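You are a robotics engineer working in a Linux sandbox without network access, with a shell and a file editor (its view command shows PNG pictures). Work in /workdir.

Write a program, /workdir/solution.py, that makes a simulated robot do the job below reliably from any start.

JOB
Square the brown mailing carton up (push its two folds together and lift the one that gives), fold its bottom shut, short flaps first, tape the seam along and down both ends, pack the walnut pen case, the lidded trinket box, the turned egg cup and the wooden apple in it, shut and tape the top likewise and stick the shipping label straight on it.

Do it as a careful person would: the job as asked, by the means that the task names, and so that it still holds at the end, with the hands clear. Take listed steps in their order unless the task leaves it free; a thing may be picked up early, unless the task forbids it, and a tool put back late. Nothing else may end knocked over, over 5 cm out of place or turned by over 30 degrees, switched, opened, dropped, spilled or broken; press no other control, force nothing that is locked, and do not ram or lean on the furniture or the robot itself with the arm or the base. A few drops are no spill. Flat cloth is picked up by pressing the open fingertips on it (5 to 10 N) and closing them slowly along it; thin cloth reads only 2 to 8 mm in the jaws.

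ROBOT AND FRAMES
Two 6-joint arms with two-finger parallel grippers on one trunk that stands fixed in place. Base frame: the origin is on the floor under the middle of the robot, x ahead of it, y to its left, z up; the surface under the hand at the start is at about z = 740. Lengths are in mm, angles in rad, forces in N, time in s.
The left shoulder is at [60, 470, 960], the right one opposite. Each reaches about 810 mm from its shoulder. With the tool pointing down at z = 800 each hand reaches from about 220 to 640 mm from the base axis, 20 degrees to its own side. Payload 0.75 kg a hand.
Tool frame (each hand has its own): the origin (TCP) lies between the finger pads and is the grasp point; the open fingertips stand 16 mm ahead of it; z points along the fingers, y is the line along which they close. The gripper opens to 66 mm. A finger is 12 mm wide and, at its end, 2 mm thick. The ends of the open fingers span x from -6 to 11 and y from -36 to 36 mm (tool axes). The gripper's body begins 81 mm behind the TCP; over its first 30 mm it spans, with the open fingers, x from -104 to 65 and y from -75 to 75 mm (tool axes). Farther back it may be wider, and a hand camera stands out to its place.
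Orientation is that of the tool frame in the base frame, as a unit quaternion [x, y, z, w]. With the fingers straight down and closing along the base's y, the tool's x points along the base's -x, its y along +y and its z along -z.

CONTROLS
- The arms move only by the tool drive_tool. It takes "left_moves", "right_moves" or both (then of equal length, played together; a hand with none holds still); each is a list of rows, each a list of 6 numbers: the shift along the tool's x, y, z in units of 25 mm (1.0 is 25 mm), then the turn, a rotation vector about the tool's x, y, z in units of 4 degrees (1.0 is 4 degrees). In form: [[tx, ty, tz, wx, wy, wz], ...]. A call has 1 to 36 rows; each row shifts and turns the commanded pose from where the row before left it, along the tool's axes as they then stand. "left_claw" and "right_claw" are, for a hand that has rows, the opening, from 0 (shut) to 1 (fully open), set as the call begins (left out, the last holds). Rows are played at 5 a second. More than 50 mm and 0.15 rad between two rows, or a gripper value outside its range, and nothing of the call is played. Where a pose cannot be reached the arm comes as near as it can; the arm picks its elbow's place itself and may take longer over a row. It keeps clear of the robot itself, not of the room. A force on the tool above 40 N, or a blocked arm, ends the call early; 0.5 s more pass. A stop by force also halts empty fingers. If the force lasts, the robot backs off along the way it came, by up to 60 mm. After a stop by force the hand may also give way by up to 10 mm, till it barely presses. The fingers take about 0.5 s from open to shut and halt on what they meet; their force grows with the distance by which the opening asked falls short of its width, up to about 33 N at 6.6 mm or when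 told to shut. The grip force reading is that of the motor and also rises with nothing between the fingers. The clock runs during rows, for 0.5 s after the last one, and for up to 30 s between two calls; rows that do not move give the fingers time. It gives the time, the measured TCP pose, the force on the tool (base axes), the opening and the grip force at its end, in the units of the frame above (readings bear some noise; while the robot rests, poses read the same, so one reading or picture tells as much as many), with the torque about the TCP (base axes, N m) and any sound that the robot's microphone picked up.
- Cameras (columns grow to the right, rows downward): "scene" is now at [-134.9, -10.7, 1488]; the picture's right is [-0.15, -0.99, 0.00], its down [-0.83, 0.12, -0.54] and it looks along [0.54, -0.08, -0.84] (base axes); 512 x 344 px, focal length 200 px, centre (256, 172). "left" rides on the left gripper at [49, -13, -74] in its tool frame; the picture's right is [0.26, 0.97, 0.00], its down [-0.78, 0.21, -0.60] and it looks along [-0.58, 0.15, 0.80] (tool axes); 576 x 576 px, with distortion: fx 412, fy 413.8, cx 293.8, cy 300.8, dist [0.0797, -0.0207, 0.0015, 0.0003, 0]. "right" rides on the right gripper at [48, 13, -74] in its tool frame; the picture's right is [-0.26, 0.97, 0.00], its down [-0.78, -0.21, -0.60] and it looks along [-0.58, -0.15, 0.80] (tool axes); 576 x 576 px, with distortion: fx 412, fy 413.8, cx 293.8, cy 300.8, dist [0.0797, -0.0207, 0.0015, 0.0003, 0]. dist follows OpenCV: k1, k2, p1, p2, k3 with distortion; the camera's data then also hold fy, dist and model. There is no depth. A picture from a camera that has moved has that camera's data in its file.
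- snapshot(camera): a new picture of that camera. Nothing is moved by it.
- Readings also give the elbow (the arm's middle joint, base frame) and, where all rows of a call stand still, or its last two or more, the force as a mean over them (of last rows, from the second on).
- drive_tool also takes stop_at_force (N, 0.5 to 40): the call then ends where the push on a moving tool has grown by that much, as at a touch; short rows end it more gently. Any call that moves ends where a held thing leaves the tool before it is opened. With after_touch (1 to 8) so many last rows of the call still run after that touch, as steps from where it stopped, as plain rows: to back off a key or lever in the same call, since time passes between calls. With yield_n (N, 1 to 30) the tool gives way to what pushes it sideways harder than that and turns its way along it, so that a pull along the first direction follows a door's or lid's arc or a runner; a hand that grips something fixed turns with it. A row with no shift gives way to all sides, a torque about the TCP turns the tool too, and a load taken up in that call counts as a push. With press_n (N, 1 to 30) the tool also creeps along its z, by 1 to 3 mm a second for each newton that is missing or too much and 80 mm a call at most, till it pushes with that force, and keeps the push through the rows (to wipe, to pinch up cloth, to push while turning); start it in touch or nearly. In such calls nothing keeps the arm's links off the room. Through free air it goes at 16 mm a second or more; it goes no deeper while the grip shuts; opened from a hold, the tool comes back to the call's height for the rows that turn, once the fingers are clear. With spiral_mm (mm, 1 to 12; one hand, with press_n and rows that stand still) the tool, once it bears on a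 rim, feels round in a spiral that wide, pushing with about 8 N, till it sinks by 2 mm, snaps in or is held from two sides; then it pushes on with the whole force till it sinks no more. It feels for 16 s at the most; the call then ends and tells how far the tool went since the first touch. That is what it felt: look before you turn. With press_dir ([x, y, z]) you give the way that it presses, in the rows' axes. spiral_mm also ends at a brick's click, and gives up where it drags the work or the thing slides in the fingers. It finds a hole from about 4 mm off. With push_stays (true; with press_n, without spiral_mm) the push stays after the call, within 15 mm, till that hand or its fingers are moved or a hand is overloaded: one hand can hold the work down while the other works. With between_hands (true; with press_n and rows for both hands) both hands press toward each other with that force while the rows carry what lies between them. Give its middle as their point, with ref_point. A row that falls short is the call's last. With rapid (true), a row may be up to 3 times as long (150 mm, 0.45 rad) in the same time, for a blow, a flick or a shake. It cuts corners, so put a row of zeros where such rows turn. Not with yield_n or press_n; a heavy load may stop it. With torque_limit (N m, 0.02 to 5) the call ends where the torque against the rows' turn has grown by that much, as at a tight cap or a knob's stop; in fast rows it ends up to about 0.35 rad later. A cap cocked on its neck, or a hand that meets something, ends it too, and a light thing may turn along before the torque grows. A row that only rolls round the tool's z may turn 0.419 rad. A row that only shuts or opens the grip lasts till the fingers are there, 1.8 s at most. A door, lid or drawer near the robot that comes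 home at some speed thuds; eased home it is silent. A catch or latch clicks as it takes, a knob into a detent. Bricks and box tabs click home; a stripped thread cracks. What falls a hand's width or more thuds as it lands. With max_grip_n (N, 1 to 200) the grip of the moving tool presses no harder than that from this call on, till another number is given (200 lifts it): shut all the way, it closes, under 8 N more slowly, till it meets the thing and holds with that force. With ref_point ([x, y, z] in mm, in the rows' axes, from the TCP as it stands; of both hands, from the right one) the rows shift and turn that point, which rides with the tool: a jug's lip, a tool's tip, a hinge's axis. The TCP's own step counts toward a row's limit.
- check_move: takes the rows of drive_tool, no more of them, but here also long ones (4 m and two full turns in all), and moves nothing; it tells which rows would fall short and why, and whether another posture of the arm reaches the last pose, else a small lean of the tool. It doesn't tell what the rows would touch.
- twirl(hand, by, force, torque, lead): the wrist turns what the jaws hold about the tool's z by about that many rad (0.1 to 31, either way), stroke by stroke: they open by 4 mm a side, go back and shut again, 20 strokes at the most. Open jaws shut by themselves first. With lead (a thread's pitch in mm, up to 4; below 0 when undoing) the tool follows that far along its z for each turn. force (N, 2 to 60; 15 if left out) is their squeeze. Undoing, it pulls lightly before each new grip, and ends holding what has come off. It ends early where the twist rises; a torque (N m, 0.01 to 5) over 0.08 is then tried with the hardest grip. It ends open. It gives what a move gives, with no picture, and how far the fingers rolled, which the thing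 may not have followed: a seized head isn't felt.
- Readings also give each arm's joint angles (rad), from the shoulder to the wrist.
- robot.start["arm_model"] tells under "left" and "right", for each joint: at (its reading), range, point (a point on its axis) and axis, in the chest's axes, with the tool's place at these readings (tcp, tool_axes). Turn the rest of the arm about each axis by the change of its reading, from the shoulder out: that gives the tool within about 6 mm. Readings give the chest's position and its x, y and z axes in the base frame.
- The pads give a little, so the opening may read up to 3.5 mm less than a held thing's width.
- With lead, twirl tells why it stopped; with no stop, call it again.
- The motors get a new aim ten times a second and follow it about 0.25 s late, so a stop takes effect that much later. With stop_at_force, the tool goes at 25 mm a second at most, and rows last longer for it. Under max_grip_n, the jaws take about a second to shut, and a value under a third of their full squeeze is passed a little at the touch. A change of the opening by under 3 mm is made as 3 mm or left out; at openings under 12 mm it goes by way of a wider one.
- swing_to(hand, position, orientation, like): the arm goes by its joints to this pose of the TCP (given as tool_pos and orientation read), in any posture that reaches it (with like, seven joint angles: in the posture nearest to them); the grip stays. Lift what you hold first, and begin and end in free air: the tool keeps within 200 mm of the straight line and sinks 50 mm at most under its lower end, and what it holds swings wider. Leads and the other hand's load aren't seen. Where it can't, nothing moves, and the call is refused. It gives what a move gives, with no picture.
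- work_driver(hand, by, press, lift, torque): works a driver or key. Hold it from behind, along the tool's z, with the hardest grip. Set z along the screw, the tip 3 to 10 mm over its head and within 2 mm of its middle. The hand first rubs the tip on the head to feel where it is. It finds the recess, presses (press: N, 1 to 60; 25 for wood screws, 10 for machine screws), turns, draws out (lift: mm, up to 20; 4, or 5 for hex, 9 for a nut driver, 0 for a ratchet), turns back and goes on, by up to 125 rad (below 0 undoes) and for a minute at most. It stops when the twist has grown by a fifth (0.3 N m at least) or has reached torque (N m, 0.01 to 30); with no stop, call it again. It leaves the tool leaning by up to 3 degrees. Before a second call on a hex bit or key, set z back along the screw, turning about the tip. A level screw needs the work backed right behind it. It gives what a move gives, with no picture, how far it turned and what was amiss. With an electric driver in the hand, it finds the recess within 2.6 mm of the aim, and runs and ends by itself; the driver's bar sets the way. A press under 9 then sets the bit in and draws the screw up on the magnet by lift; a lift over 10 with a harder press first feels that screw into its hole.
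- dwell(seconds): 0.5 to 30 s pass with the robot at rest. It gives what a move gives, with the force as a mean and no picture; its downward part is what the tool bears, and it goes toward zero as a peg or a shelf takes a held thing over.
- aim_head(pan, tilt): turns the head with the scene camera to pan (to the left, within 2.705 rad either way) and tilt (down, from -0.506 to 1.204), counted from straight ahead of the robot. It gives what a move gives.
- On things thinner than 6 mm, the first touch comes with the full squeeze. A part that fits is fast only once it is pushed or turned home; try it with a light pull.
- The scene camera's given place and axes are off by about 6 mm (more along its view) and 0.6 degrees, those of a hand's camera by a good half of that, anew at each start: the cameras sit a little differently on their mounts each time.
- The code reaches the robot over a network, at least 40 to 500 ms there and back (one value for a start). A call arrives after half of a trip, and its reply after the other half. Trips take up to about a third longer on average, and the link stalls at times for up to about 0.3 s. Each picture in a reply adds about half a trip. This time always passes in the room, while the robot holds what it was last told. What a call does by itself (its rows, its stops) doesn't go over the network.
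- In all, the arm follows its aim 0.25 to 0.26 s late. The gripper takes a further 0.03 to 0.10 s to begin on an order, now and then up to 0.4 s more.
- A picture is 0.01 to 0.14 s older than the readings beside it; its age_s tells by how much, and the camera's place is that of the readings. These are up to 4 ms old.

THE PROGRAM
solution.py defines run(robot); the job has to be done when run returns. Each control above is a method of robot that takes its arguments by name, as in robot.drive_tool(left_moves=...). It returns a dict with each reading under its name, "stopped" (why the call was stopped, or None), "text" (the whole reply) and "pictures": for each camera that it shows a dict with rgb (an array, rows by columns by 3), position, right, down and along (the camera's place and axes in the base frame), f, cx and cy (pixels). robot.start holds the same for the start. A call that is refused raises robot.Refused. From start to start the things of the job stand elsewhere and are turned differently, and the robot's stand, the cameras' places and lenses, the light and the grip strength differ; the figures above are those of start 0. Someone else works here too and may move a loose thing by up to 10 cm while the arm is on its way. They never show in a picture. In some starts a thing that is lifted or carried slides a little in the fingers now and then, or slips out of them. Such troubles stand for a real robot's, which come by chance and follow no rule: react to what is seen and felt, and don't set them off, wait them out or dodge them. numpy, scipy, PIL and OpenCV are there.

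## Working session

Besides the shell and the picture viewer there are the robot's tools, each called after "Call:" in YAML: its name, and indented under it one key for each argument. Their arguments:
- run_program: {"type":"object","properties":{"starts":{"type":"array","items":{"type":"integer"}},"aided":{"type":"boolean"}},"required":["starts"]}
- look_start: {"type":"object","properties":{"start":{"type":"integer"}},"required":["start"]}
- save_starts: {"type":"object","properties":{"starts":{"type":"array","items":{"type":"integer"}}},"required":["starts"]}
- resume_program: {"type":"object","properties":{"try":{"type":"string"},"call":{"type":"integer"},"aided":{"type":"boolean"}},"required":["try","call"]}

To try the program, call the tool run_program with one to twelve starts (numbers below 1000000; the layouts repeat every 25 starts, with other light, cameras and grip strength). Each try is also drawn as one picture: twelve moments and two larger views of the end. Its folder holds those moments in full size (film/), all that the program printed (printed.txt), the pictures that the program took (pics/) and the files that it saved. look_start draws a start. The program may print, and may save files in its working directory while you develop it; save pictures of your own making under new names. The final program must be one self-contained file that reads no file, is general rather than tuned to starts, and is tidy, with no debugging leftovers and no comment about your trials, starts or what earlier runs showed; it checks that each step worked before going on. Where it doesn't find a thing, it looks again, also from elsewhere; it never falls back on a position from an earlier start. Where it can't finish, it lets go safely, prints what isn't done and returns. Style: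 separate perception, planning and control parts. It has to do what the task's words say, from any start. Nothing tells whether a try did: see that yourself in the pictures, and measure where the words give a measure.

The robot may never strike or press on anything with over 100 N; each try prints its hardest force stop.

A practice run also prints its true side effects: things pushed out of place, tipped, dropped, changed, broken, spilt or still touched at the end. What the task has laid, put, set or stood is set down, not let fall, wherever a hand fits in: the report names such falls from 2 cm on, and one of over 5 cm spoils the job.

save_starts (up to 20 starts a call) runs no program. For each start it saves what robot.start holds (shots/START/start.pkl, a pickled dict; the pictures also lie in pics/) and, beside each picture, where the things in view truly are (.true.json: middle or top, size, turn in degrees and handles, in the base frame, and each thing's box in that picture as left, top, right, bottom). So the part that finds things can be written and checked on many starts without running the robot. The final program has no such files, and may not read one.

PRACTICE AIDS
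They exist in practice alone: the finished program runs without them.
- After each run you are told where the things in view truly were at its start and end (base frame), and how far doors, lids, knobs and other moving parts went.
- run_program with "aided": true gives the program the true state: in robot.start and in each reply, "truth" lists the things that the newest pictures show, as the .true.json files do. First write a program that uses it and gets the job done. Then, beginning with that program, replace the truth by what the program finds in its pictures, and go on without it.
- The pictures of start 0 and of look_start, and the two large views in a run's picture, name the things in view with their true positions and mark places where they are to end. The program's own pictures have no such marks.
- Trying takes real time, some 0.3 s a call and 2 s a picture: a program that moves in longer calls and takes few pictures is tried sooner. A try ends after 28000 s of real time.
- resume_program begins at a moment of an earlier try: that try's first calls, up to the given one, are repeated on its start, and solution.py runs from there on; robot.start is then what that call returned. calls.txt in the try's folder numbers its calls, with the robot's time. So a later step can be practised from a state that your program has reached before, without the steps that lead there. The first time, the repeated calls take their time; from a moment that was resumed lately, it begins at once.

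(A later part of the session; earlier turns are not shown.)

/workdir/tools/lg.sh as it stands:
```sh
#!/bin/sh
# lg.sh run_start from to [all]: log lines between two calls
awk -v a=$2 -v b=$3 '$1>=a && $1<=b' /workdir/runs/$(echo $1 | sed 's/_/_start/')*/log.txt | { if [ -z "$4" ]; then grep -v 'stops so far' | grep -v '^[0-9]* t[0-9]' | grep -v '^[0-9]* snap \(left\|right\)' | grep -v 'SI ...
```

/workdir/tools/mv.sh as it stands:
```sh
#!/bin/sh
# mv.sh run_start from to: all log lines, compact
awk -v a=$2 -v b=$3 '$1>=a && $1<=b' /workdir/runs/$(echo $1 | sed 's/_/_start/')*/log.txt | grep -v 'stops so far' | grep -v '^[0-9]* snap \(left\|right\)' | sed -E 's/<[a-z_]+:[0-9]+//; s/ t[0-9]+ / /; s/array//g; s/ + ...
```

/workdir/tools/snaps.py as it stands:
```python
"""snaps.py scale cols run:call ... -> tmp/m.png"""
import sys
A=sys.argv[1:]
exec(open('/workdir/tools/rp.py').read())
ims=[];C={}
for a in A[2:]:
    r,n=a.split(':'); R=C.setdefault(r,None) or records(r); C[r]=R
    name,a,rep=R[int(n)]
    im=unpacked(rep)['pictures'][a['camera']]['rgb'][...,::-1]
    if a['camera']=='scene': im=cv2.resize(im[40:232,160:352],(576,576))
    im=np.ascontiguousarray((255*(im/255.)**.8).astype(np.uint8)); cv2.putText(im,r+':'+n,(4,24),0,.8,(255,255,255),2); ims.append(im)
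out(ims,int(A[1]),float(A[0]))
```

```bash
cd /workdir; cat src/64_carton.py
```

```text
# ======================================================================================
# The job: working on the carton
# ======================================================================================


def slide(cell, goal):
    """Turns the flat carton as goal is turned, or else shifts it there, with two fingertips on it."""
    body = cell.body
    track_lean(cell)
    start = cell.carton.place
    by = wrap(goal.yaw - start.yaw)
    goal = swung(start, by) if abs(by) > 5 * DEG else Pose(goal.p, start.R)
    way = cell.planner().sliding(start, goal, cell.carton.lean)
    hand = cell.begin(way)
    body.move({hand: way[1]}, 40)
    body.bear_down(hand, 10)
    body.trace({hand: way[2]}, 14, (14, 9), extra=2, press=hand.push)
    body.press({hand: -2 * Z})
    body.move({hand: way[2].backed(60)}, 60, pushes={hand: 0 * Z})
    cell.carton = lying_carton(goal, FLAT_LEAN)


def track_lean(cell):
    """Tracks the lying carton, however far it is opened, and returns its lean in degrees."""
    cell.park()
    shapes = [lying_carton(cell.carton.place, lean * DEG) for lean in (2, 15, 30, 45, 60, 75, 90, 105)]
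    return cell.track(slack=30, shapes=shapes).lean / DEG


def open_out(cell):
    """Pushes the carton's folds together and lifts the right one till the short walls stand at 78
    degrees. Returns with both hands on it."""
    body, left, right = cell.body, cell.left, cell.right
    for look in (True, False):
        place, first = cell.carton.place, min(cell.carton.lean / DEG, 77)
        stop, lift = cell.planner().squaring(cell.carton.place, cell.carton.lean / DEG)
        cell.begin(stop)
        cell.begin(lift)
        if look:
            cell.track(left, right)
    along = place.R[:, 0]

    def raise_fold(leans, push, speed):
        leans = [lean for lean in leans if lean > first - 1]
        if leans:
            diagonal = unit(place.R @ (LONG * X + SHORT * ry(-leans[-1] * DEG)[:, 0]))
            body.move({left: [stop_pose(place, lean) for lean in leans], right: [fold_pose(raised, lean) for lean in leans]},
                      speed, rows=4, pushes={left: max(push - 3, 0.8 * push) * along - 8 * Z, right: -push * diagonal})

    def gives():
        for leans, push in (([2], 6), ([2], 13), ([7], 13)):
            raise_fold(leans, push, 20)
        before = right.pose.p
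        for lean, push in ((7, 24), (10, 24), (14, 22), (18, 18), (22, 14), (26, 11), (30, 8)):
            raise_fold([lean], push, 15)
        if first > 8 or 8 < (before - right.pose.p) @ along < 45:
            return True
        raise_fold([22, 14, 7, 2], 6, 30)
        return False

    body.move({left: stop_pose(place, first, 8, 15), right: lift[1].shifted(14 * Z)})
    body.settle(left, right)
    body.move({left: stop_pose(place, first, 8), right: lift[1].shifted(2 * Z)}, 40)
    free = right.force[2]
    for raised in (place.shifted(up * Z) for up in (0, 1.2, 2.4, 3.6)):    # till the right fingertips clear the table
        body.move({left: stop[1], right: fold_pose(raised, first).shifted(3 * along)}, 20)
        if right.force[2] - free < 7:
            break
    body.settle(right, within=0.6)
    body.press({left: -8 * Z}, 4)
    if not (gives() or gives()):
        body.press({left: 0 * Z, right: 0 * Z}, 5)
        body.move({left: [stop_pose(place, first, 18, 4), stop[0]], right: [lift[1].shifted(8 * along), lift[0]]}, 40)
        raise Failed("neither fold gives")
    raise_fold([35, 40, 45, 50], 5, 40)
    raise_fold([57, 64, 71, 78], 3, 40)


def overfold(cell, last):
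    """Goes on from open_out: rolls the right fingers on top of the fold, folds the carton on to
    the lean last (degrees) and lets it spring back."""
    body, left, right, place = cell.body, cell.left, cell.right, cell.carton.place

    def inward(lean, force):
        return {right: -force * place.R @ ry(-lean * DEG)[:, 0]}

    def arc(start, end, count):
        return [overfold_pose(place, lean) for lean in np.linspace(start, end, count)]

    body.move({right: [fold_pose(place, 76, tilt) for tilt in (-30, -10, 10, 30)]}, 100, pushes=inward(55, 3))
    body.move({right: [fold_pose(place, lean, 30) for lean in (81, 86, 92)]}, 30, pushes=inward(60, 6))
    body.move({right: [fold_pose(place, 92, 30 + 18 * share, share) for share in (0.25, 0.5, 0.75, 1)]}, 60, pushes=inward(82, 9))
    body.press({left: 0 * Z})
    body.move({left: [left.aim.shifted(10 * Z - 8 * place.R[:, 0]), left.retreat(170)]})
    body.move({right: arc(94, 112, 6)}, 30)
    body.move({right: arc(116, last, 7)}, 40, pushes={right: 0 * Z})
    body.wait(8)
    body.move({right: arc(last, 100, 6) + [overfold_pose(place, lean).shifted(up * Z)
                                           for lean, up in ((90, 4), (80, 16), (78, 70))]}, 40)
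    cell.carton = lying_carton(place @ Pose([-20, 0, 0]), SQUARE)


def stand_up(cell):
    """Stands the lying carton at the place of work, its near end up."""
    body, hand = cell.body, cell.right
    cell.park()
    way = cell.planner().standing_up(cell.track())
    cell.begin(way)
    body.move({hand: way[1:3]}, 80)
    body.arrive(hand, way[3], 80)
    body.claw(0, hand)
    if not 0.5 < hand.gap < 9:
        raise Failed("the fingers missed the carton's wall")
    body.move({hand: way[4]}, 60)
    body.move({hand: way[5:-3]})
    body.move({hand: way[-3].shifted(2 * Z)}, 40)
    body.settle(hand)
    body.claw(44, hand)
    cell.carton = way.detail
    body.move({hand: way[-2:]}, 80)
    cell.park()
    cell.track()


def tip_over(cell):
    """Lays the standing carton on its side, its open end toward the robot."""
    body = cell.body
    cell.park()
    ways = {cell.begin(way): way for way in cell.planner().tipping(cell.track())}

    def squeeze(index):
        return {hand: -7 * way.detail[index] for hand, way in ways.items()}

    body.move({hand: way[1].shifted(5 * way.detail[0]) for hand, way in ways.items()}, 60)
    body.settle(*ways)
    body.move({hand: way[1] for hand, way in ways.items()}, 20, rows=8, pushes=squeeze(0))
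    body.move({hand: way[2] for hand, way in ways.items()}, 50)
    body.move({hand: way[3:-2] for hand, way in ways.items()}, 70, pushes=squeeze(-1))
    body.move({hand: way[-2] for hand, way in ways.items()}, 30)
    body.move({hand: way[-2].shifted(3 * way.detail[-1]) for hand, way in ways.items()}, 20, rows=6,
              pushes=dict.fromkeys(ways, 0 * Z))
    cell.carton = cell.carton.placed(TIPPED).over().resting()
    body.move({hand: way[-1] for hand, way in ways.items()}, 60)
    cell.park()
    cell.track()


def spread_flaps(cell):
    """Bends both long flaps out, so that the gripper fits into the carton."""
    body = cell.body
    cell.park()
    ways = {cell.begin(way): way for way in cell.planner().spreading(cell.track(flaps=[0, 2]))}
    body.move({hand: way[1] for hand, way in ways.items()}, 60)
    body.settle(*ways)
    body.trace({hand: way[2:] for hand, way in ways.items()}, most=(6, 10))
    body.move({hand: [way[8], way[6], way[5], way[5].shifted(50 * Z)] for hand, way in ways.items()}, 60,
              pushes=dict.fromkeys(ways, 0 * Z))
    cell.carton = cell.carton.folded(SPREAD)
    cell.park()
    if cell.track(flaps=[0, 2]).flaps[0, ::2].max() > -45 * DEG:
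        raise Failed("the flaps don't stay spread")


def raise_flaps(cell):
    """Brings the long flaps upright, and draws the carton back to its place by them."""
    body = cell.body
    cell.park()
    ways = {cell.begin(way): way for way in cell.planner().raising(cell.track(flaps=[0, 2]))}
    body.move({hand: way[1] for hand, way in ways.items()}, 60)
    body.settle(*ways)
    body.claw(0, *ways)
    if not all(0.5 < hand.gap < 9 for hand in ways):
        raise Failed("the fingers missed a flap")
    body.trace({hand: way[2:] for hand, way in ways.items()}, most=(6, 8), extra=2)
    body.press(dict.fromkeys(ways, 0 * Z))
    body.claw(30, *ways)
    body.move({hand: hand.retreat(60) for hand in ways})
    cell.carton = at_work(cell.carton)
    cell.carton.flaps[0, ::2] = UPRIGHT * DEG
    cell.park()
    if cell.track(flaps=[0, 2]).flaps[0, ::2].min() < -28 * DEG:
        raise Failed("the flaps don't stay up")


def fold_flaps(cell):
    """Folds the short flaps in, and the long ones so far over them that they keep them down."""
    body, left, right = cell.body, cell.left, cell.right
    cell.park()
    if cell.track(flaps=[0, 2]).flaps[0, 2] > 15 * DEG:    # it keeps the short ones down already
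        return pin_flap(cell)
    if has_strayed(cell.carton, 12, 6):
        raise_flaps(cell)
    carton = cell.carton
    shut, spread = cell.planner().folding_short(carton)
    cell.begin(spread)
    cell.begin(shut)
    body.settle(left, right)
    body.trace({left: shut.poses, right: spread.poses}, astray=12)
    body.trace({right: [tip_at(carton.pose([0, -22, z]), spread[-1].R) for z in (47, 34)]}, 5)
    body.move({left: [left.aim.backed(25), left.retreat(100)]}, pushes={left: 0 * Z})
    cell.carton.flaps[0, 1::2] = 98 * DEG

    pinch = cell.planner().pinching_long(cell.track())
    cell.begin(pinch)
    body.arrive(left, pinch[1], 60)
    body.claw(0, left)
    if not 0.5 < left.gap < 9:
        raise Failed("the fingers missed the long flap")
    body.trace({left: pinch[2:-2]}, most=(6, 8))
    body.move({right: right.aim.shifted(110 * Z)}, pushes={right: 0 * Z})
    cell.carton.flaps[0, 1:] = np.array([88, 62, 88]) * DEG

    def making_way(angles):    # the left fingers lift their flap as the other one passes these angles
        return {left: [pinch[-3].toward(pinch[-2], np.clip((angle - 35) / 25, 0, 1)) for angle in angles]}

    push, holding = cell.planner().pushing_long(cell.track(), -55, 24), left.push
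    cell.begin(push)
    body.trace({right: push[1:], **making_way(push.detail[1:])}, 8, (12, 9))
    body.move({right: push[-2:3:-1] + [push[4].backed(60)], **making_way([*push.detail[-2:3:-1], 0])},
              pushes={right: 0 * Z, left: holding})
    cell.carton.flaps[0, 0] = 40 * DEG
    pin_flap(cell, making_way)
    body.press({left: 0 * Z})
    body.claw(16, left)
    body.move({left: pinch[-1]}, 60)
    cell.carton.flaps[0, 2] = 25 * DEG


def pin_flap(cell, making_way=lambda angles: {}):
    """Presses the right hand's long flap down near its far end, which keeps the carton from sliding."""
    body, hand = cell.body, cell.right
    way = cell.planner().pushing_long(cell.track(), 68, 44)
    cell.begin(way)
    body.trace({hand: way[1:], **making_way(way.detail[1:])}, 10, (6, 8))
    body.press({hand: -13 * Z})
    if (hand.pose.p - way[-1].p)[2] > 7:
        raise Failed("the long flap doesn't go down")
    cell.carton.flaps[0, 0] = SQUARE


def turn_round(cell):
    """Turns the shut carton, stroke by stroke, till it stands as it should for the work on it."""
    body = cell.body
    for _ in range(6):
        cell.park()
        if not has_strayed(cell.track(), np.inf, 8):
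            return
        ways = {cell.begin(way): way for way in cell.planner().turning(cell.carton)}
        body.move({hand: way[1] for hand, way in ways.items()}, 60)
        body.settle(*ways)
        body.trace({hand: way[2:-2] for hand, way in ways.items()}, 16, (6, 6))
        cell.carton = ways[cell.left].detail
        body.move({hand: way[-2:] for hand, way in ways.items()}, 60, pushes=dict.fromkeys(ways, 0 * Z))
    raise Failed("the carton doesn't turn")


def hold_shut(cell):
    """Presses both long flaps down with the left hand, and leaves it there. A carton that has strayed
    is drawn back to its place with both hands meanwhile."""
    body, left, right = cell.body, cell.left, cell.right
    if not right.push.any():
        if has_strayed(cell.carton, np.inf, 20):
            turn_round(cell)
        cell.park()
        cell.carton = cell.carton.folded(np.array([40, 88, 40, 88]))
        cell.track(flaps=[0, 2])
        pin_flap(cell)
    cell.park()
    carton = cell.track(flaps=[2])
    way = cell.planner().holding_shut(carton)
    cell.begin(way)
    body.trace({left: way[1:]}, 9, (6, 12))
    body.press({left: -12 * Z})
    if (left.pose.p - way[-1].p)[2] > 7:
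        raise Failed("the flaps don't go down")
    cell.carton = Carton(carton.pose, SQUARE, carton.flaps).folded(90)
    if has_strayed(carton, 25, 8):
        home = at_work(cell.carton)
        shift = home.pose @ carton.pose.inverse()
        body.trace({hand: shift @ hand.aim for hand in (left, right)}, 10, (9, 0), extra=2, press=-10 * Z)
        body.press({hand: -12 * Z for hand in (left, right)})
        cell.carton = home
    outward = cell.carton.pose.R[:, 0]
    body.move({right: [right.aim.shifted(22 * Z + 4 * outward), right.aim.shifted(70 * Z + 50 * outward)]}, 60,
              pushes={right: 0 * Z})
    cell.park(right)
    cell.track(slack=24)
```

```bash
cd /workdir && W=200 tools/lg.sh 084_120 452 492 'WAY\|TRACK\|STOP\|PRINT\|TEXT\|at attempt'; tools/mv.sh 084_120 462 482 | grep -v 'WAY\|PRINT\|STOP\|TRACK\|at att' | cut -c1-200; W=200 tools/lg.sh 084_123 315 346 'WAY\|TRACK\|STOP\|PRINT\|TEXT\|at attempt'; tools/mv.sh 084_123 322 342 | grep -v 'WAY\|PRINT\|STOP\|TRACK\|at att' | cut -c1-200
```

```text
459 TRACK tip_over:2676<attempt:3180 [ 388.4 -130.8 813.4] yaw -67.3 lean 90.0 [0. 0. 0. 0.] err [ 1.3 -0.1 0.1] spread 0.0 yaw -0.1 0.2s
462 TRACK stand_up:2638<attempt:3180 [ 388.3 -130.8 813.4] yaw -67.2 lean 90.0 [0. 0. 0. 0.] err [ 1.3 -0.1 0.1] spread 0.0 yaw -0.1 0.3s
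462 WAY stand the carton up room 7 cost 0 right
475 STOP stopped in row 1 (right hand): the force on the tool passed its limit at 59 N (the readings are from after the stop); the commanded pose is now the measured one
475 PRINT Trouble with the step 'stand it upright': a move was stopped (stopped in row 1 (right hand): the force on the tool passed its limit at 59 N (the readings are from after the stop); the comman
475 at attempt:3180 > <lambda>:3092 > stand_up:2649 > claw:2060 > follow:1963
475 PRINT failed at call 475
485 TRACK FAILED stand_up:2638<attempt:3180
485 PRINT Trouble with the step 'stand it upright': the carton isn't as it should be.
485 at attempt:3180 > <lambda>:3092 > stand_up:2638 > track:2301
485 PRINT failed at call 485
490 TRACK FAILED stand_up:2638<attempt:3180
490 PRINT Trouble with the step 'stand it upright': the carton isn't as it should be.
490 at attempt:3180 > <lambda>:3092 > stand_up:2638 > track:2301
490 PRINT failed at call 490
463 begin:2137| r [249 -190 893] lag [1 1 1] F [-1 1 1] gap 55
464 stand_up:2640| r [320 -159 887] lag [2 0 1] F [-2 -2 1] gap 55
465 arrive:2054| r [344 -150 883] lag [0 1 1] F [-1 -1 3] gap 55
466 settle:2048| r [344 -148 884] lag [0 -0 0] F [0 -2 1] gap 55
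467 claw:2060| r [344 -148 885] lag [0 -0 -0] F [-2 -2 2] gap 2
468 stand_up:2645| r [345 -151 927] lag [-0 1 2] F [1 2 -5] gap 2
469 stand_up:2646| r [437 -35 850] lag [3 0 5] F [-5 -6 -1] gap 2
470 stand_up:2647| r [441 -33 847] lag [-0 -1 -5] F [2 3 15] gap 2
471 settle:2048| r [441 -33 847] lag [-0 -1 -5] F [-5 -5 12] gap 2
472 settle:2048| r [441 -33 847] lag [-0 -1 -5] F [-1 2 16] gap 2
473 settle:2048| r [441 -33 846] lag [-0 -2 -5] F [1 5 21] gap 2
474 settle:2048| r [441 -33 846] lag [-0 -1 -5] F [2 5 24] gap 2
475 claw:2060| r [440 -34 840] lag [0 0 0] F [0 2 3] gap 29
476 release:2411| r [440 -34 842] lag [0 0 -1] F [-3 -3 -2] gap 29
477 claw:2060| r [441 -34 843] lag [-0 0 -2] F [-2 -2 -2] gap 29
478 release:2420| r [441 -34 931] lag [-0 -0 -5] F [-2 -4 0] gap 29
479 park:2156| r [310 -474 1183] lag [2 3 -0] F [3 -2 1] gap 29
480 claw:2060| r [309 -473 1184] lag [4 3 -0] F [2 -1 2] gap 65
316 TRACK track_lean:2558<square_up:3143 [415.3 -57. 813.3] yaw -84.0 lean 92.4 [0. 0. 0. 0.] err [-0.2 -1.5 -0.3] spread 0.0 yaw 0.2 0.2s
319 TRACK stand_up:2638<attempt:3180 [415.3 -57. 813.3] yaw -84.0 lean 92.4 [0. 0. 0. 0.] err [-0.2 -1.5 -0.3] spread 0.0 yaw 0.2 0.2s
319 WAY stand the carton up room 7 cost 0 right
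334 STOP stopped in row 1 (right hand): the force on the tool passed its limit at 42 N (the readings are from after the stop); the commanded pose is now the measured one
334 PRINT Trouble with the step 'stand it bottom up': a move was stopped (stopped in row 1 (right hand): the force on the tool passed its limit at 42 N (the readings are from after the stop); the comm
334 at attempt:3180 > <lambda>:3088 > stand_up:2649 > claw:2060 > follow:1963
334 PRINT failed at call 334
344 TRACK FAILED stand_up:2638<attempt:3180
344 PRINT Trouble with the step 'stand it bottom up': the carton isn't as it should be.
344 at attempt:3180 > <lambda>:3088 > stand_up:2638 > track:2301
344 PRINT failed at call 344
322 stand_up:2640| r [343 -60 886] lag [-0 -0 3] F [0 -3 1] gap 56
323 arrive:2054| r [368 -58 881] lag [-0 -0 3] F [-1 -2 2] gap 56
324 settle:2048| r [368 -59 884] lag [-0 0 0] F [0 0 -3] gap 56
325 settle:2048| r [368 -59 885] lag [-0 0 -0] F [0 1 -3] gap 56
326 claw:2060| r [367 -57 888] lag [-0 -2 -3] F [0 0 0] gap 2
327 stand_up:2645| r [366 -59 926] lag [1 0 3] F [2 3 -3] gap 2
328 stand_up:2646| r [418 -26 919] lag [-0 1 5] F [-4 -7 -1] gap 2
329 stand_up:2647| r [421 -27 917] lag [-4 2 -6] F [5 6 7] gap 2
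330 settle:2048| r [422 -27 917] lag [-4 2 -6] F [4 2 17] gap 2
331 settle:2048| r [422 -26 917] lag [-5 1 -6] F [-1 -7 15] gap 2
332 settle:2048| r [422 -26 917] lag [-5 1 -6] F [-1 -7 18] gap 2
333 settle:2048| r [422 -26 917] lag [-5 1 -6] F [4 -1 26] gap 2
334 claw:2060| r [421 -26 912] lag [0 0 0] F [-2 -4 -1] gap 27
335 release:2411| r [420 -25 913] lag [0 -0 -1] F [5 6 1] gap 17
336 claw:2060| r [420 -25 912] lag [0 -0 0] F [6 8 2] gap 24
337 release:2420| r [418 -25 956] lag [2 -1 -2] F [-4 -5 -2] gap 24
338 park:2156| r [310 -472 1182] lag [2 2 1] F [3 -1 2] gap 24
339 claw:2060| r [309 -472 1182] lag [3 2 1] F [2 0 2] gap 65
342 snap scene bbf=1 fbf=1 lbf=0 rbf=0
```

```bash
cd /workdir && W=200 tools/lg.sh 084_117 280 410 'WAY\|TRACK\|STOP\|PRINT Tr\|TEXT\|at attempt'; tools/mv.sh 084_117 288 320 | grep -v 'WAY\|PRINT\|STOP\|TRACK\|at att' | cut -c1-200
```

```text
297 TRACK fold_flaps:2734<attempt:3180 [349.5 -66. 861.8] yaw -47.4 lean 89.9 [ 0. 98. 1. 98.] err [-0.2 0.1 0.8] spread 1.0 yaw -0.6 0.1s
297 WAY pinch the long flap room 32 cost 0 left
319 TRACK FAILED fold_flaps:2747<attempt:3180
319 PRINT Trouble with the step 'fold the bottom shut': the carton isn't as it should be.
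319 at attempt:3180 > <lambda>:3089 > fold_flaps:2747 > track:2301
335 TRACK fold_flaps:2720<attempt:3180 [336.4 -85.8 861.8] yaw -37.8 lean 86.6 [-1. 88. 20. 88.] err [-0.7 0. 0.8] spread 0.0 yaw -0.0 2.7s
338 TRACK pin_flap:2763<fold_flaps:2721 [336.3 -85.9 861.8] yaw -37.5 lean 86.2 [-1. 88. 20. 88.] err [-0.9 -0. 0.8] spread 0.0 yaw 0.3 0.2s
338 WAY fold the long flap room 60 cost 0 right
358 TRACK FAILED hold_shut:2800<tape:3152
358 PRINT Trouble with the step 'tape the bottom': the carton isn't as it should be.
358 at attempt:3180 > <lambda>:3090 > tape:3152 > hold_shut:2800 > track:2301
369 TRACK hold_shut:2797<tape:3152 [355. -84.1 861.8] yaw -27.8 lean 89.3 [-1. 88. 19. 88.] err [ 2.7 -2.3 0.8] spread 0.0 yaw -1.0 2.7s
372 TRACK pin_flap:2763<hold_shut:2798 [355.1 -84.1 861.8] yaw -27.8 lean 89.3 [-1. 88. 19. 88.] err [ 2.9 -2.4 0.8] spread 0.0 yaw -1.0 0.2s
372 WAY fold the long flap room 55 cost 0 right
392 TRACK hold_shut:2800<tape:3152 [390.1 -27.9 861.8] yaw -7.9 lean 89.3 [90. 88. 19. 88.] err [-1. -1.9 0.8] spread 3.6 yaw 0.9 2.3s
392 WAY hold the flaps down room 60 cost 0 left
406 STOP stopped in row 2 (left hand): the held thing left the tool; the commanded pose is now the measured one
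406 PRINT Trouble with the step 'tape the bottom': a move was stopped (stopped in row 2 (left hand): the held thing left the tool; the commanded pose is now the measured one).
406 at attempt:3180 > <lambda>:3090 > tape:3152 > hold_shut:2803 > trace:2029 > follow:1963
288 trace:2029| l [290 -31 919] lag [0 -0 3] F [1 0 4] push [-0 -2 -5] gap 0| r [360 -81 923] lag [3 -2 0] F [-4 -4 2] push [-2 -0 -3] gap 66
289 trace:2029| r [357 -83 925] lag [1 0 -0] F [3 6 2] push [-1 -0 -3] gap 65
290 trace:2029| r [355 -84 925] lag [-1 1 -0] F [4 4 2] push [-0 -0 -4] gap 66
291 trace:2029| r [354 -85 924] lag [-3 2 -0] F [5 4 2] push [-1 -0 -4] gap 66
292 trace:2029| r [351 -86 917] lag [-0 2 1] F [0 -3 4] push [-2 0 -4] gap 66
293 trace:2029| r [349 -82 912] lag [0 -0 1] F [0 -1 4] push [-1 1 -4] gap 66
294 trace:2029| r [350 -82 910] lag [0 -1 0] F [1 0 4] push [-1 1 -3] gap 66
295 trace:2029| r [349 -82 909] lag [0 -0 1] F [2 1 4] push [-1 1 -2] gap 66
296 fold_flaps:2731| l [249 21 996] lag [0 -0 -0] F [1 -3 0] gap 0
297 snap scene bbf=-2 btf=0 bw=90 fbf=-1 ftf=3 lbf=69 lw=90 rbf=103 rw=90
298 begin:2137| l [226 6 971] lag [1 -0 -0] F [-1 -1 1] gap 36
300 begin:2137| l [308 85 966] lag [0 -2 6] F [-2 1 1] gap 36
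301 settle:2048| l [309 81 971] lag [-0 1 1] F [-1 0 -2] gap 36
302 arrive:2054| l [337 49 967] lag [2 1 5] F [-2 2 0] gap 36
303 settle:2048| l [340 50 971] lag [-1 -0 1] F [1 -1 -3] gap 36
304 settle:2048| l [341 50 972] lag [-1 -0 0] F [1 -1 -2] gap 36
305 settle:2048| l [339 50 974] lag [-0 -0 -1] F [1 0 -1] gap 36
306 settle:2048| l [338 49 972] lag [0 1 0] F [0 2 1] gap 36
307 claw:2060| l [339 48 970] lag [0 1 2] F [-1 1 2] gap 2
308 trace:2029| l [335 45 970] lag [-1 -0 1] F [-1 2 3] push [-0 0 1] gap 2
309 trace:2029| l [330 42 971] lag [-1 -1 0] F [0 3 2] push [-0 0 2] gap 2
310 trace:2029| l [326 36 971] lag [-2 -0 -2] F [0 1 2] push [-0 0 2] gap 2
311 trace:2029| l [323 32 970] lag [-4 -1 -4] F [1 4 6] push [-1 0 1] gap 3
312 trace:2029| l [319 27 967] lag [-5 -0 -5] F [2 4 9] push [-2 0 -2] gap 5
313 trace:2029| l [314 22 966] lag [-3 1 -9] F [2 5 15] push [-4 1 -5] gap 6
314 trace:2029| l [303 15 965] lag [3 4 -13] F [1 3 17] push [-5 2 -8] gap 8
315 trace:2029| l [302 14 965] lag [0 2 -18] F [0 6 23] push [-4 3 -8] gap 10
316 trace:2029| l [303 12 964] lag [-2 2 -23] F [-1 8 27] push [-4 3 -8] gap 13
317 trace:2029| l [302 11 963] lag [-2 2 -22] F [1 6 25] push [-4 4 -8] gap 13
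318 fold_flaps:2741| r [354 -81 1020] lag [-4 -1 1] F [0 -1 -2] gap 66
319 snap scene bbf=21 btf=-2 bw=93 fbf=-1 lbf=73 ltf=-0 lw=87 rbf=108 rw=87
320 release:2411| r [354 -81 1021] lag [-4 -1 -0] F [-1 -1 -2] gap 66
```

```bash
cd /workdir && sed -n 1,150p src/25_things.py
```

```text
# ======================================================================================
# Models of the things
# ======================================================================================

LONG, SHORT, HEIGHT, FLAP, CARD = 210.0, 140.0, 101.0, 71.0, 3.4
SQUARE = np.pi / 2


class Block:
    """A box-shaped solid: its middle's pose, its size and the radius of its upright edges."""

    def __init__(self, pose, size, rounding=0.0):
        self.pose, self.size, self.rounding = pose, np.array(size, float), rounding

    @property
    def corners(self):
        return box_corners(self.pose, self.size)

    @property
    def skin(self):
        """Points all round its sides."""
        half = self.size / 2
        angles = np.linspace(0, 2 * np.pi, 13)[:-1]
        core = np.array([[x, y] for x in np.linspace(-1, 1, 7) for y in np.linspace(-1, 1, 7)
                         if max(abs(x), abs(y)) == 1]) * (half[:2] - self.rounding)
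        ring = self.rounding * np.column_stack([np.cos(angles), np.sin(angles)])
        rim = np.unique(np.round((core[:, None] + ring).reshape(-1, 2)), axis=0)
        return self.pose([[x, y, z] for x, y in rim for z in (-half[2], 0, half[2])])

    def placed(self, pose):
        return Block(pose @ self.pose, self.size, self.rounding)


def block(low, high, rounding=0.0):
    low, high = np.array(low, float), np.array(high, float)
    return Block(Pose((low + high) / 2), high - low, rounding)


class Carton:
    """The carton. Its frame lies in the tube's middle, x along the long walls and z toward the
    end that is worked on. Walls 0 to 3 face -y, +x, +y and -x. lean is the short walls' angle
    to x; flaps holds the inward angles of the four flaps at the +z end, then at the other."""

    def __init__(self, pose, lean=SQUARE, flaps=None):
        self.pose, self.lean = pose, lean
        self.flaps = np.zeros((2, 4)) if flaps is None else np.array(flaps, float)

    def placed(self, pose):
        return Carton(pose, self.lean, self.flaps)

    def wall(self, k):
        """The middle of a wall's inner face: x along the wall, y into the carton."""
        middle = (X * LONG / 2 if k % 2 else -rz(self.lean)[:, 0] * SHORT / 2) * (1 if k < 2 else -1)
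        return self.pose @ Pose(middle, rz((self.lean if k % 2 else 0) + np.pi * (k // 2)))

    def hinge(self, k, end=0):
        """The middle of a flap's crease: x along it, y into the carton, z out of the tube."""
        return (self.wall(k) @ Pose(R=ry(np.pi * end))
                @ Pose([0, -CARD / 2, HEIGHT / 2 - 3.6 * (k % 2)]))

    def flap(self, k, end=0, angle=None):
        """As hinge, but with z along the flap."""
        return self.hinge(k, end) @ Pose(R=rx(-(self.flaps[end, k] if angle is None else angle)))

    def blocks(self, without=()):
        """The walls and flaps, without the given flaps of the end that is worked on."""
        parts = []
        for k, width in enumerate((LONG, SHORT) * 2):
            tall = HEIGHT / 2 - 3.6 * (k % 2)
            wall = block([-width / 2 - 1, -CARD, -tall], [width / 2 + 1, 0, tall])
            sheet = block([2.5 - width / 2, -CARD / 2, 0], [width / 2 - 2.5, CARD / 2, FLAP + 0.3])
            parts.append(wall.placed(self.wall(k)))
            parts += [sheet.placed(self.flap(k, end)) for end in (0, 1) if end or k not in without]
        return parts

    def boxes(self, without=()):
        return np.array([part.corners for part in self.blocks(without)])

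    def covers(self, point):
        """Whether a point lies within the carton's outline, as seen from above."""
        outline = cv2.convexHull(np.float32(self.boxes().reshape(-1, 3)[:, :2]))
        return cv2.pointPolygonTest(outline, tuple(point[:2]), False) >= 0

    def resting(self):
        """The carton moved up or down onto the table."""
        low = self.boxes(without=range(4))[..., 2].min()
        return self.placed(self.pose.shifted(Z * (TABLE - low)))

    def folded(self, degrees):
        """The carton with the flaps of the end that is worked on at these angles."""
        return Carton(self.pose, self.lean, [np.ones(4) * degrees * DEG, self.flaps[1]])

    @property
    def place(self):
        """Where a lying carton lies, as lying_carton takes it."""
        return on_table(*self.wall(0).p[:2], self.pose.yaw)

    def reversed(self):
        """The same carton, with x toward its other end."""
        return Carton(self.pose @ Pose(R=rz(np.pi)), self.lean, self.flaps[:, [2, 3, 0, 1]])

    def over(self):
        """The same carton, with the other end as the one that is worked on."""
        return Carton(self.pose @ Pose(R=rx(np.pi)), np.pi - self.lean, self.flaps[::-1, [2, 1, 0, 3]])


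def lying_carton(place, lean):
    """The carton on its front wall, with the bottom as the end that is worked on. place lies
    under that wall's middle, with x from the left fold to the right one and y to the top."""
    middle = [np.cos(lean) * SHORT / 2, 0, np.sin(lean) * SHORT / 2 + CARD]
    return Carton(place @ Pose(middle, rx(np.pi / 2)), lean)


FLAT_LEAN = 2 * DEG
FLAT_BOXES = lying_carton(Pose(), FLAT_LEAN).boxes()
FLAT_MIDDLE = np.array([SHORT / 2, 0, 5])
LID, FLOOR, END = HEIGHT / 2 + CARD / 2, 1.5 * CARD - HEIGHT / 2, LONG / 2 + CARD    # of the shut carton


def lathe(profile, x=0.0, y=0.0):
    """Points on a round solid, from (radius, height) pairs."""
    angles = np.arange(36) * np.pi / 18
    return np.array([[x + r * np.cos(a), y + r * np.sin(a), z] for r, z in profile for a in angles])


class Thing:
    """A loose thing, in a frame that lies on the table under its middle: the blocks that it
    fills, and what it looks like as {colour: convex solids}. symmetry is the least turn that
    leaves it the same (0 if round). It is gripped along its y, where it is width wide, at
    height hold and depth behind the fingertips."""

    def __init__(self, blocks, looks, symmetry=0.0, width=0.0, hold=0.0, depth=0.0):
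        self.blocks, self.looks, self.symmetry = blocks, looks, symmetry
        self.width, self.hold, self.depth = width, hold, depth
        self.skin = np.concatenate([part.skin for part in blocks])

    def blocks_at(self, pose):
        return [part.placed(pose) for part in self.blocks]


def round_item(width, height, colour, profiles, hold, depth):
    return Thing([block([-width / 2, -width / 2, 0], [width / 2, width / 2, height], width / 2)],
                 {colour: [lathe(profile) for profile in profiles]}, 0.0, width, hold, depth)


def blocks_of(things, without=()):
    """The blocks of things ({name: pose})."""
    return [part for name, pose in things.items() if name not in without for part in THINGS[name].blocks_at(pose)]
```

```bash
cd /workdir && tools/mv.sh 084_117 258 289 | cut -c1-200; grep -n "def folding_short" -A42 src/46_planner.py; grep -n "def shutting_tips\|def tip_at" -A14 src/44_poses.py
```

```text
258 TRACK stand_up:2653 [364 -71 861] yaw -49 lean 86 [0 0 0 0] err [-1 0 0] spread 0 yaw -1 0s
258 STEP 4 fold the bottom shut t455
259 snap scene bbf=0 fbf=1 lbf=0 rbf=0
261 TRACK fold_flaps:2720 [364 -71 861] yaw -49 lean 86 [0 0 1 0] err [-1 0 0] spread 0 yaw -1 2s
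261 WAY fold the near short flap room 9 cost 0 left
261 WAY fold the far short flap room 8 cost 0 right
262 begin:2137| r [440 -185 983] lag [1 -2 6] F [-4 -1 0] gap 66
263 settle:2048| r [442 -187 987] lag [-1 -0 3] F [-4 0 0] gap 66
264 settle:2048| r [443 -186 992] lag [-2 -0 -2] F [1 0 -2] gap 66
265 settle:2048| r [441 -186 992] lag [0 -1 -2] F [5 3 -1] gap 66
266 begin:2137| l [248 27 955] lag [-1 -3 1] F [0 3 1] gap 0
267 settle:2048| l [249 24 955] lag [-2 0 0] F [-1 3 0] gap 0
268 settle:2048| l [248 24 955] lag [-0 -0 0] F [1 -3 -2] gap 0| r [441 -188 990] lag [0 0 0] F [-2 0 1] gap 66
269 trace:2029| l [251 16 959] lag [0 1 0] F [-2 1 0] push [-0 -0 0] gap 0| r [436 -179 994] lag [0 -2 -1] F [6 1 -2] push [0 0 0] gap 66
270 trace:2029| l [257 11 962] lag [-0 0 -0] F [-1 2 0] push [-0 0 0] gap 0| r [431 -175 995] lag [-0 1 0] F [5 2 -2] push [0 -0 -0] gap 66
271 trace:2029| l [260 6 960] lag [0 0 1] F [-1 1 -3] push [-0 0 0] gap 0| r [427 -168 995] lag [-0 0 0] F [5 1 -1] push [0 0 -0] gap 66
272 trace:2029| l [263 -0 964] lag [2 0 -1] F [-2 1 -3] push [-0 0 1] gap 0| r [425 -165 995] lag [-4 4 0] F [5 1 -1] push [0 0 -0] gap 66
273 trace:2029| l [266 -6 964] lag [3 1 -1] F [-2 3 -3] push [0 1 0] gap 0| r [419 -157 993] lag [-3 4 1] F [5 -1 -1] push [-1 1 -0] gap 66
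274 trace:2029| l [272 -9 965] lag [0 -0 -2] F [-3 3 0] push [0 1 -0] gap 0| r [414 -148 994] lag [-3 2 -1] F [7 -2 0] push [-1 2 0] gap 66
275 trace:2029| l [275 -13 965] lag [1 -0 -3] F [-4 5 2] push [1 1 -1] gap 0| r [406 -140 993] lag [-0 1 -1] F [6 -1 2] push [-3 2 -0] gap 66
276 trace:2029| l [279 -17 963] lag [-0 -0 -2] F [-2 3 4] push [1 0 -3] gap 0| r [401 -133 989] lag [-0 0 -1] F [6 -2 0] push [-3 3 -1] gap 66
277 trace:2029| l [282 -20 959] lag [-1 -0 -1] F [-3 4 6] push [1 0 -5] gap 0| r [394 -125 984] lag [0 -0 1] F [5 -2 0] push [-3 3 -2] gap 66
278 trace:2029| l [284 -24 955] lag [-1 0 -0] F [-2 5 6] push [1 0 -6] gap 0| r [392 -119 984] lag [-2 -0 -2] F [5 -3 1] push [-3 3 -1] gap 66
279 trace:2029| l [287 -27 951] lag [-1 0 0] F [-2 4 6] push [0 0 -7] gap 0| r [387 -112 979] lag [-1 0 -1] F [3 -3 0] push [-4 2 -3] gap 66
280 trace:2029| l [289 -27 947] lag [-1 -0 0] F [-2 4 5] push [0 1 -6] gap 0| r [380 -106 973] lag [0 -1 -0] F [4 -4 0] push [-4 2 -3] gap 66
281 trace:2029| l [289 -28 945] lag [-1 -1 -0] F [-2 5 6] push [-0 1 -6] gap 0| r [377 -101 968] lag [0 -0 -1] F [3 -3 1] push [-4 2 -4] gap 66
282 trace:2029| l [290 -29 940] lag [-1 -2 0] F [-1 5 6] push [-0 0 -7] gap 0| r [371 -94 958] lag [1 -2 1] F [-2 -7 4] push [-5 1 -5] gap 66
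283 trace:2029| l [291 -30 936] lag [-1 -1 0] F [-1 5 6] push [-0 -0 -6] gap 0| r [368 -91 951] lag [1 -0 1] F [-1 -6 2] push [-4 0 -4] gap 66
284 trace:2029| l [291 -31 933] lag [-1 -1 -0] F [1 0 7] push [-0 -0 -6] gap 0| r [366 -88 945] lag [2 -1 -0] F [-2 -5 3] push [-4 0 -3] gap 66
285 trace:2029| l [292 -31 931] lag [-2 -1 -2] F [0 3 8] push [-0 -0 -7] gap 0| r [365 -85 939] lag [1 -1 -2] F [-2 -5 6] push [-3 0 -3] gap 66
286 trace:2029| l [290 -31 921] lag [-0 -1 2] F [1 1 6] push [-1 -1 -8] gap 0| r [361 -82 927] lag [3 -2 0] F [-2 -5 3] push [-3 0 -4] gap 66
287 trace:2029| l [290 -31 919] lag [-0 -1 3] F [1 1 5] push [-1 -1 -6] gap 0| r [360 -81 923] lag [3 -2 0] F [-2 -4 3] push [-2 -0 -4] gap 66
288 trace:2029| l [290 -31 919] lag [0 -0 3] F [1 0 4] push [-0 -2 -5] gap 0| r [360 -81 923] lag [3 -2 0] F [-4 -4 2] push [-2 -0 -3] gap 66
289 trace:2029| r [357 -83 925] lag [1 0 -0] F [3 6 2] push [-1 -0 -3] gap 65
113:    def folding_short(self, carton):
114-        """The strokes that fold both short flaps: the left with shut fingers, the right with one
115-        of its open ones, so that it ends as a wedge between the flaps. They are offset so as to
116-        push the tube square."""
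117-        angles, parts = (-25, -10, 10, 30, 50, 70, 92), carton.blocks(without=[1, 3])
118-        shut, spread, offset = [], [], np.clip(1.2 * (90 - carton.lean / DEG), -6, 6)
119-        for sign, most in itertools.product(SIGNS, (80, 70, 60)):
120-            stages = zip(angles, (51, 51, 51, 51, 48, 45, 42), np.minimum((80, 80, 75, 58, 46, 42, 42), most))
121-            shut.append((0.5 * (80 - most), flap_stroke(carton, 3, offset + 22, stages, sign * X), None))
122-            stages = zip(angles, (51, 51, 51, 51, 56, 61, 63), np.minimum((80, 80, 72, 55, 36, 16, 0), most))
123-            spread.append((0.5 * (80 - most), flap_stroke(carton, 1, offset - 22, stages, sign * X, sign * 34), None))
124-        parts = [part for part in parts if part.size[0] > SHORT + 10]
125-        return (self.way("fold the near short flap", [self.left], shut, 0, parts),
126-                self.way("fold the far short flap", [self.right], spread, FULL_GAP, parts))
127-
128-    def pinching_long(self, carton):
129-        """The left hand's pinch on the end of its long flap, which folds that over the short ones."""
130-        options = []
131-        for side, sign in itertools.product((90, 80, 70, 60, 40, 30), SIGNS):
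132-            spot = ry(side * DEG) @ [0, 0, -26] + [LONG / 2 - 2.5, 0, FLAP - 14 * (side / 90) ** 2]
133-            poses = [flap_pinch(carton, 2, angle, spot[::2], side, sign)
134-                     for angle in [*np.linspace(carton.flaps[0, 2] / DEG, 62, 9), 40]]
135-            options.append((0.15 * abs(90 - side), [poses[0].backed(45)] + poses + [poses[-1].backed(45)], None))
136-        return self.way("pinch the long flap", [self.left], options, 36)
137-
138-    def pushing_long(self, carton, along, gap):
139-        """The right hand's stroke that folds the other long flap, at that place along it. Its detail is the flap's angles."""
140-        angles, options = np.linspace(min(carton.flaps[0, 0] / DEG, 30) - 16, 92, 9), []
141-        for most, sign in itertools.product((36, 28, 20), SIGNS):
142-            stages = zip(angles, np.linspace(56, 52, 9), np.clip(85 - angles, 6, most))
143-            options.append((0.8 * (36 - most), flap_stroke(carton, 0, along, stages, sign * Y), angles))
144-        return self.way("fold the long flap", [self.right], options, gap)
145-
146-    def holding_shut(self, carton):
147-        """The left hand's stroke that presses its long flap down with one finger, and ends with the other
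148-        finger across the seam."""
149-        options = [(0.3 * (45 - most), [
150-            tips_on_flap(carton, 2, angle, (72, 53), carton.pose.R @ rx(-min(90 - angle, most) * DEG) @ ry(-15 * DEG) @ axes(-Z, -X), y=18)
151-            for angle in range(0, 91, 15)], None) for most in (45, 35, 25)]
152-        return self.way("hold the flaps down", [self.left], options, 34)
153-
154-    def holding_aside(self, carton):
155-        """The left hand's way down on its long flap, out of the gun's path."""
40:def tip_at(point, R, x=3.8, y=0.0, z=FINGERTIP):
41-    """The tool pose with orientation R whose spot (x, y, z) lies at point."""
42-    return Pose(point - R @ [x, y, z], R)
43-
44-
45-def edge_at(point, R, depth, sign=-1):
46-    """As tip_at, for the fingers' edge that faces sign * x, depth behind the tips."""
47-    return tip_at(point, R, 3.8 + sign * (4.6 + 0.36 * depth), z=FINGERTIP - depth)
48-
49-
50-def swung(place, by):
51-    """The flat carton's place once it has been turned by its right end."""
52-    return place.turned(by * Z, place(45 * X))
53-
54-
```

```bash
cd /workdir && python3 tools/snaps.py 1.0 3 84_117:297 84_117:319 84_117:358; for r in runs/08[234]_start*; do grep -h -B1 'TRACK fold_flaps:27[23].<' $r/log.txt | grep -A1 'lbf=[0-9][0-9]\|ltf=[0-9][0-9]' | grep 'snap' | sed 's/snap scene//' | awk -v r=$(basename $r) '{s=r; for(i=2;i<=NF;i++) if ($i ~ /^(lbf|rbf|ltf|rtf)/) s=s" "$i; print s}'; done | head -80
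```

```text
082_start79 lbf=91 rbf=104
082_start79 lbf=87 ltf=-0 rbf=88
082_start79 ltf=93 rbf=90 rtf=104
082_start79 lbf=90 ltf=88 rtf=88
082_start82 lbf=83 rbf=104 rtf=0
082_start82 lbf=86 ltf=0 rbf=89
082_start82 ltf=100 rbf=90 rtf=98
082_start82 ltf=87 rbf=90 rtf=88
082_start87 lbf=76 rbf=104
082_start87 lbf=86 ltf=0 rbf=101
082_start87 ltf=96 rbf=90 rtf=98
082_start87 ltf=87 rbf=90 rtf=88
082_start88 lbf=79 rbf=104
082_start88 lbf=86 ltf=1 rbf=89
082_start88 ltf=101 rbf=90 rtf=96
082_start88 ltf=87 rbf=90 rtf=88
082_start89 lbf=84 rbf=104
082_start89 lbf=87 ltf=-0 rbf=88
082_start91 lbf=76 rbf=106
082_start91 lbf=86 ltf=-0 rbf=106
082_start91 ltf=95 rbf=90 rtf=103
082_start91 ltf=88 rbf=90 rtf=88
082_start92 lbf=83 rbf=102
082_start92 lbf=86 ltf=-0 rbf=89
082_start92 ltf=94 rbf=90 rtf=104
082_start92 lbf=90 ltf=88 rtf=88
082_start93 lbf=91 rbf=104
082_start93 lbf=87 ltf=-0 rbf=88
082_start93 ltf=92 rbf=90 rtf=103
082_start93 ltf=88 rbf=90 rtf=88
082_start94 lbf=92 rbf=104 rtf=0
082_start94 lbf=87 ltf=-0 rbf=89
082_start95 lbf=88 rbf=102
082_start95 lbf=87 ltf=-0 rbf=88
082_start95 ltf=89 rbf=90 rtf=104
082_start95 ltf=87 rbf=90 rtf=88
082_start96 lbf=82 rbf=104
082_start96 lbf=86 ltf=-0 rbf=89
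082_start96 ltf=102 rbf=90 rtf=98
082_start96 ltf=88 rbf=90 rtf=88
082_start97 lbf=86 rbf=105
082_start97 lbf=86 ltf=-0 rbf=89
082_start97 ltf=93 rbf=90 rtf=104
082_start97 ltf=88 rbf=90 rtf=88
083_start100 lbf=91 rbf=104
083_start100 ltf=94 rbf=90 rtf=103
083_start101 lbf=90 rbf=102
083_start101 ltf=98 rbf=90 rtf=98
083_start102 lbf=83 rbf=105
083_start102 ltf=98 rbf=90 rtf=98
083_start103 lbf=86 rbf=104
083_start103 ltf=96 rbf=90 rtf=103
083_start105 lbf=91 rbf=102 rtf=0
083_start105 ltf=93 rbf=90 rtf=105
083_start106 lbf=78 rbf=104
083_start106 ltf=91 rbf=90 rtf=103
083_start108 lbf=83 rbf=103
083_start108 ltf=97 rbf=90 rtf=99
083_start109 lbf=95 rbf=104
083_start109 ltf=103 rbf=90 rtf=92
083_start110 lbf=78 rbf=104
083_start110 ltf=92 rbf=90 rtf=103
083_start111 lbf=87 rbf=102
083_start111 ltf=100 rbf=90 rtf=95
083_start114 lbf=88 rbf=105
083_start114 ltf=94 rbf=90 rtf=104
083_start119 lbf=91 rbf=102
083_start119 ltf=101 rbf=90 rtf=96
084_start104 lbf=91 rbf=104
084_start104 lbf=90 ltf=96 rtf=102
084_start107 lbf=67 rbf=104 rtf=0
084_start107 lbf=53 rbf=62
084_start107 lbf=95 rbf=102 rtf=0
084_start107 ltf=95 rbf=90 rtf=104
084_start112 lbf=82 rbf=105
084_start112 ltf=101 rbf=90 rtf=97
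084_start113 lbf=88 rbf=104
084_start113 lbf=90 ltf=89 rbf=90 rtf=104
084_start115 lbf=91 rbf=103 rtf=0
084_start115 ltf=99 rbf=90 rtf=99
```

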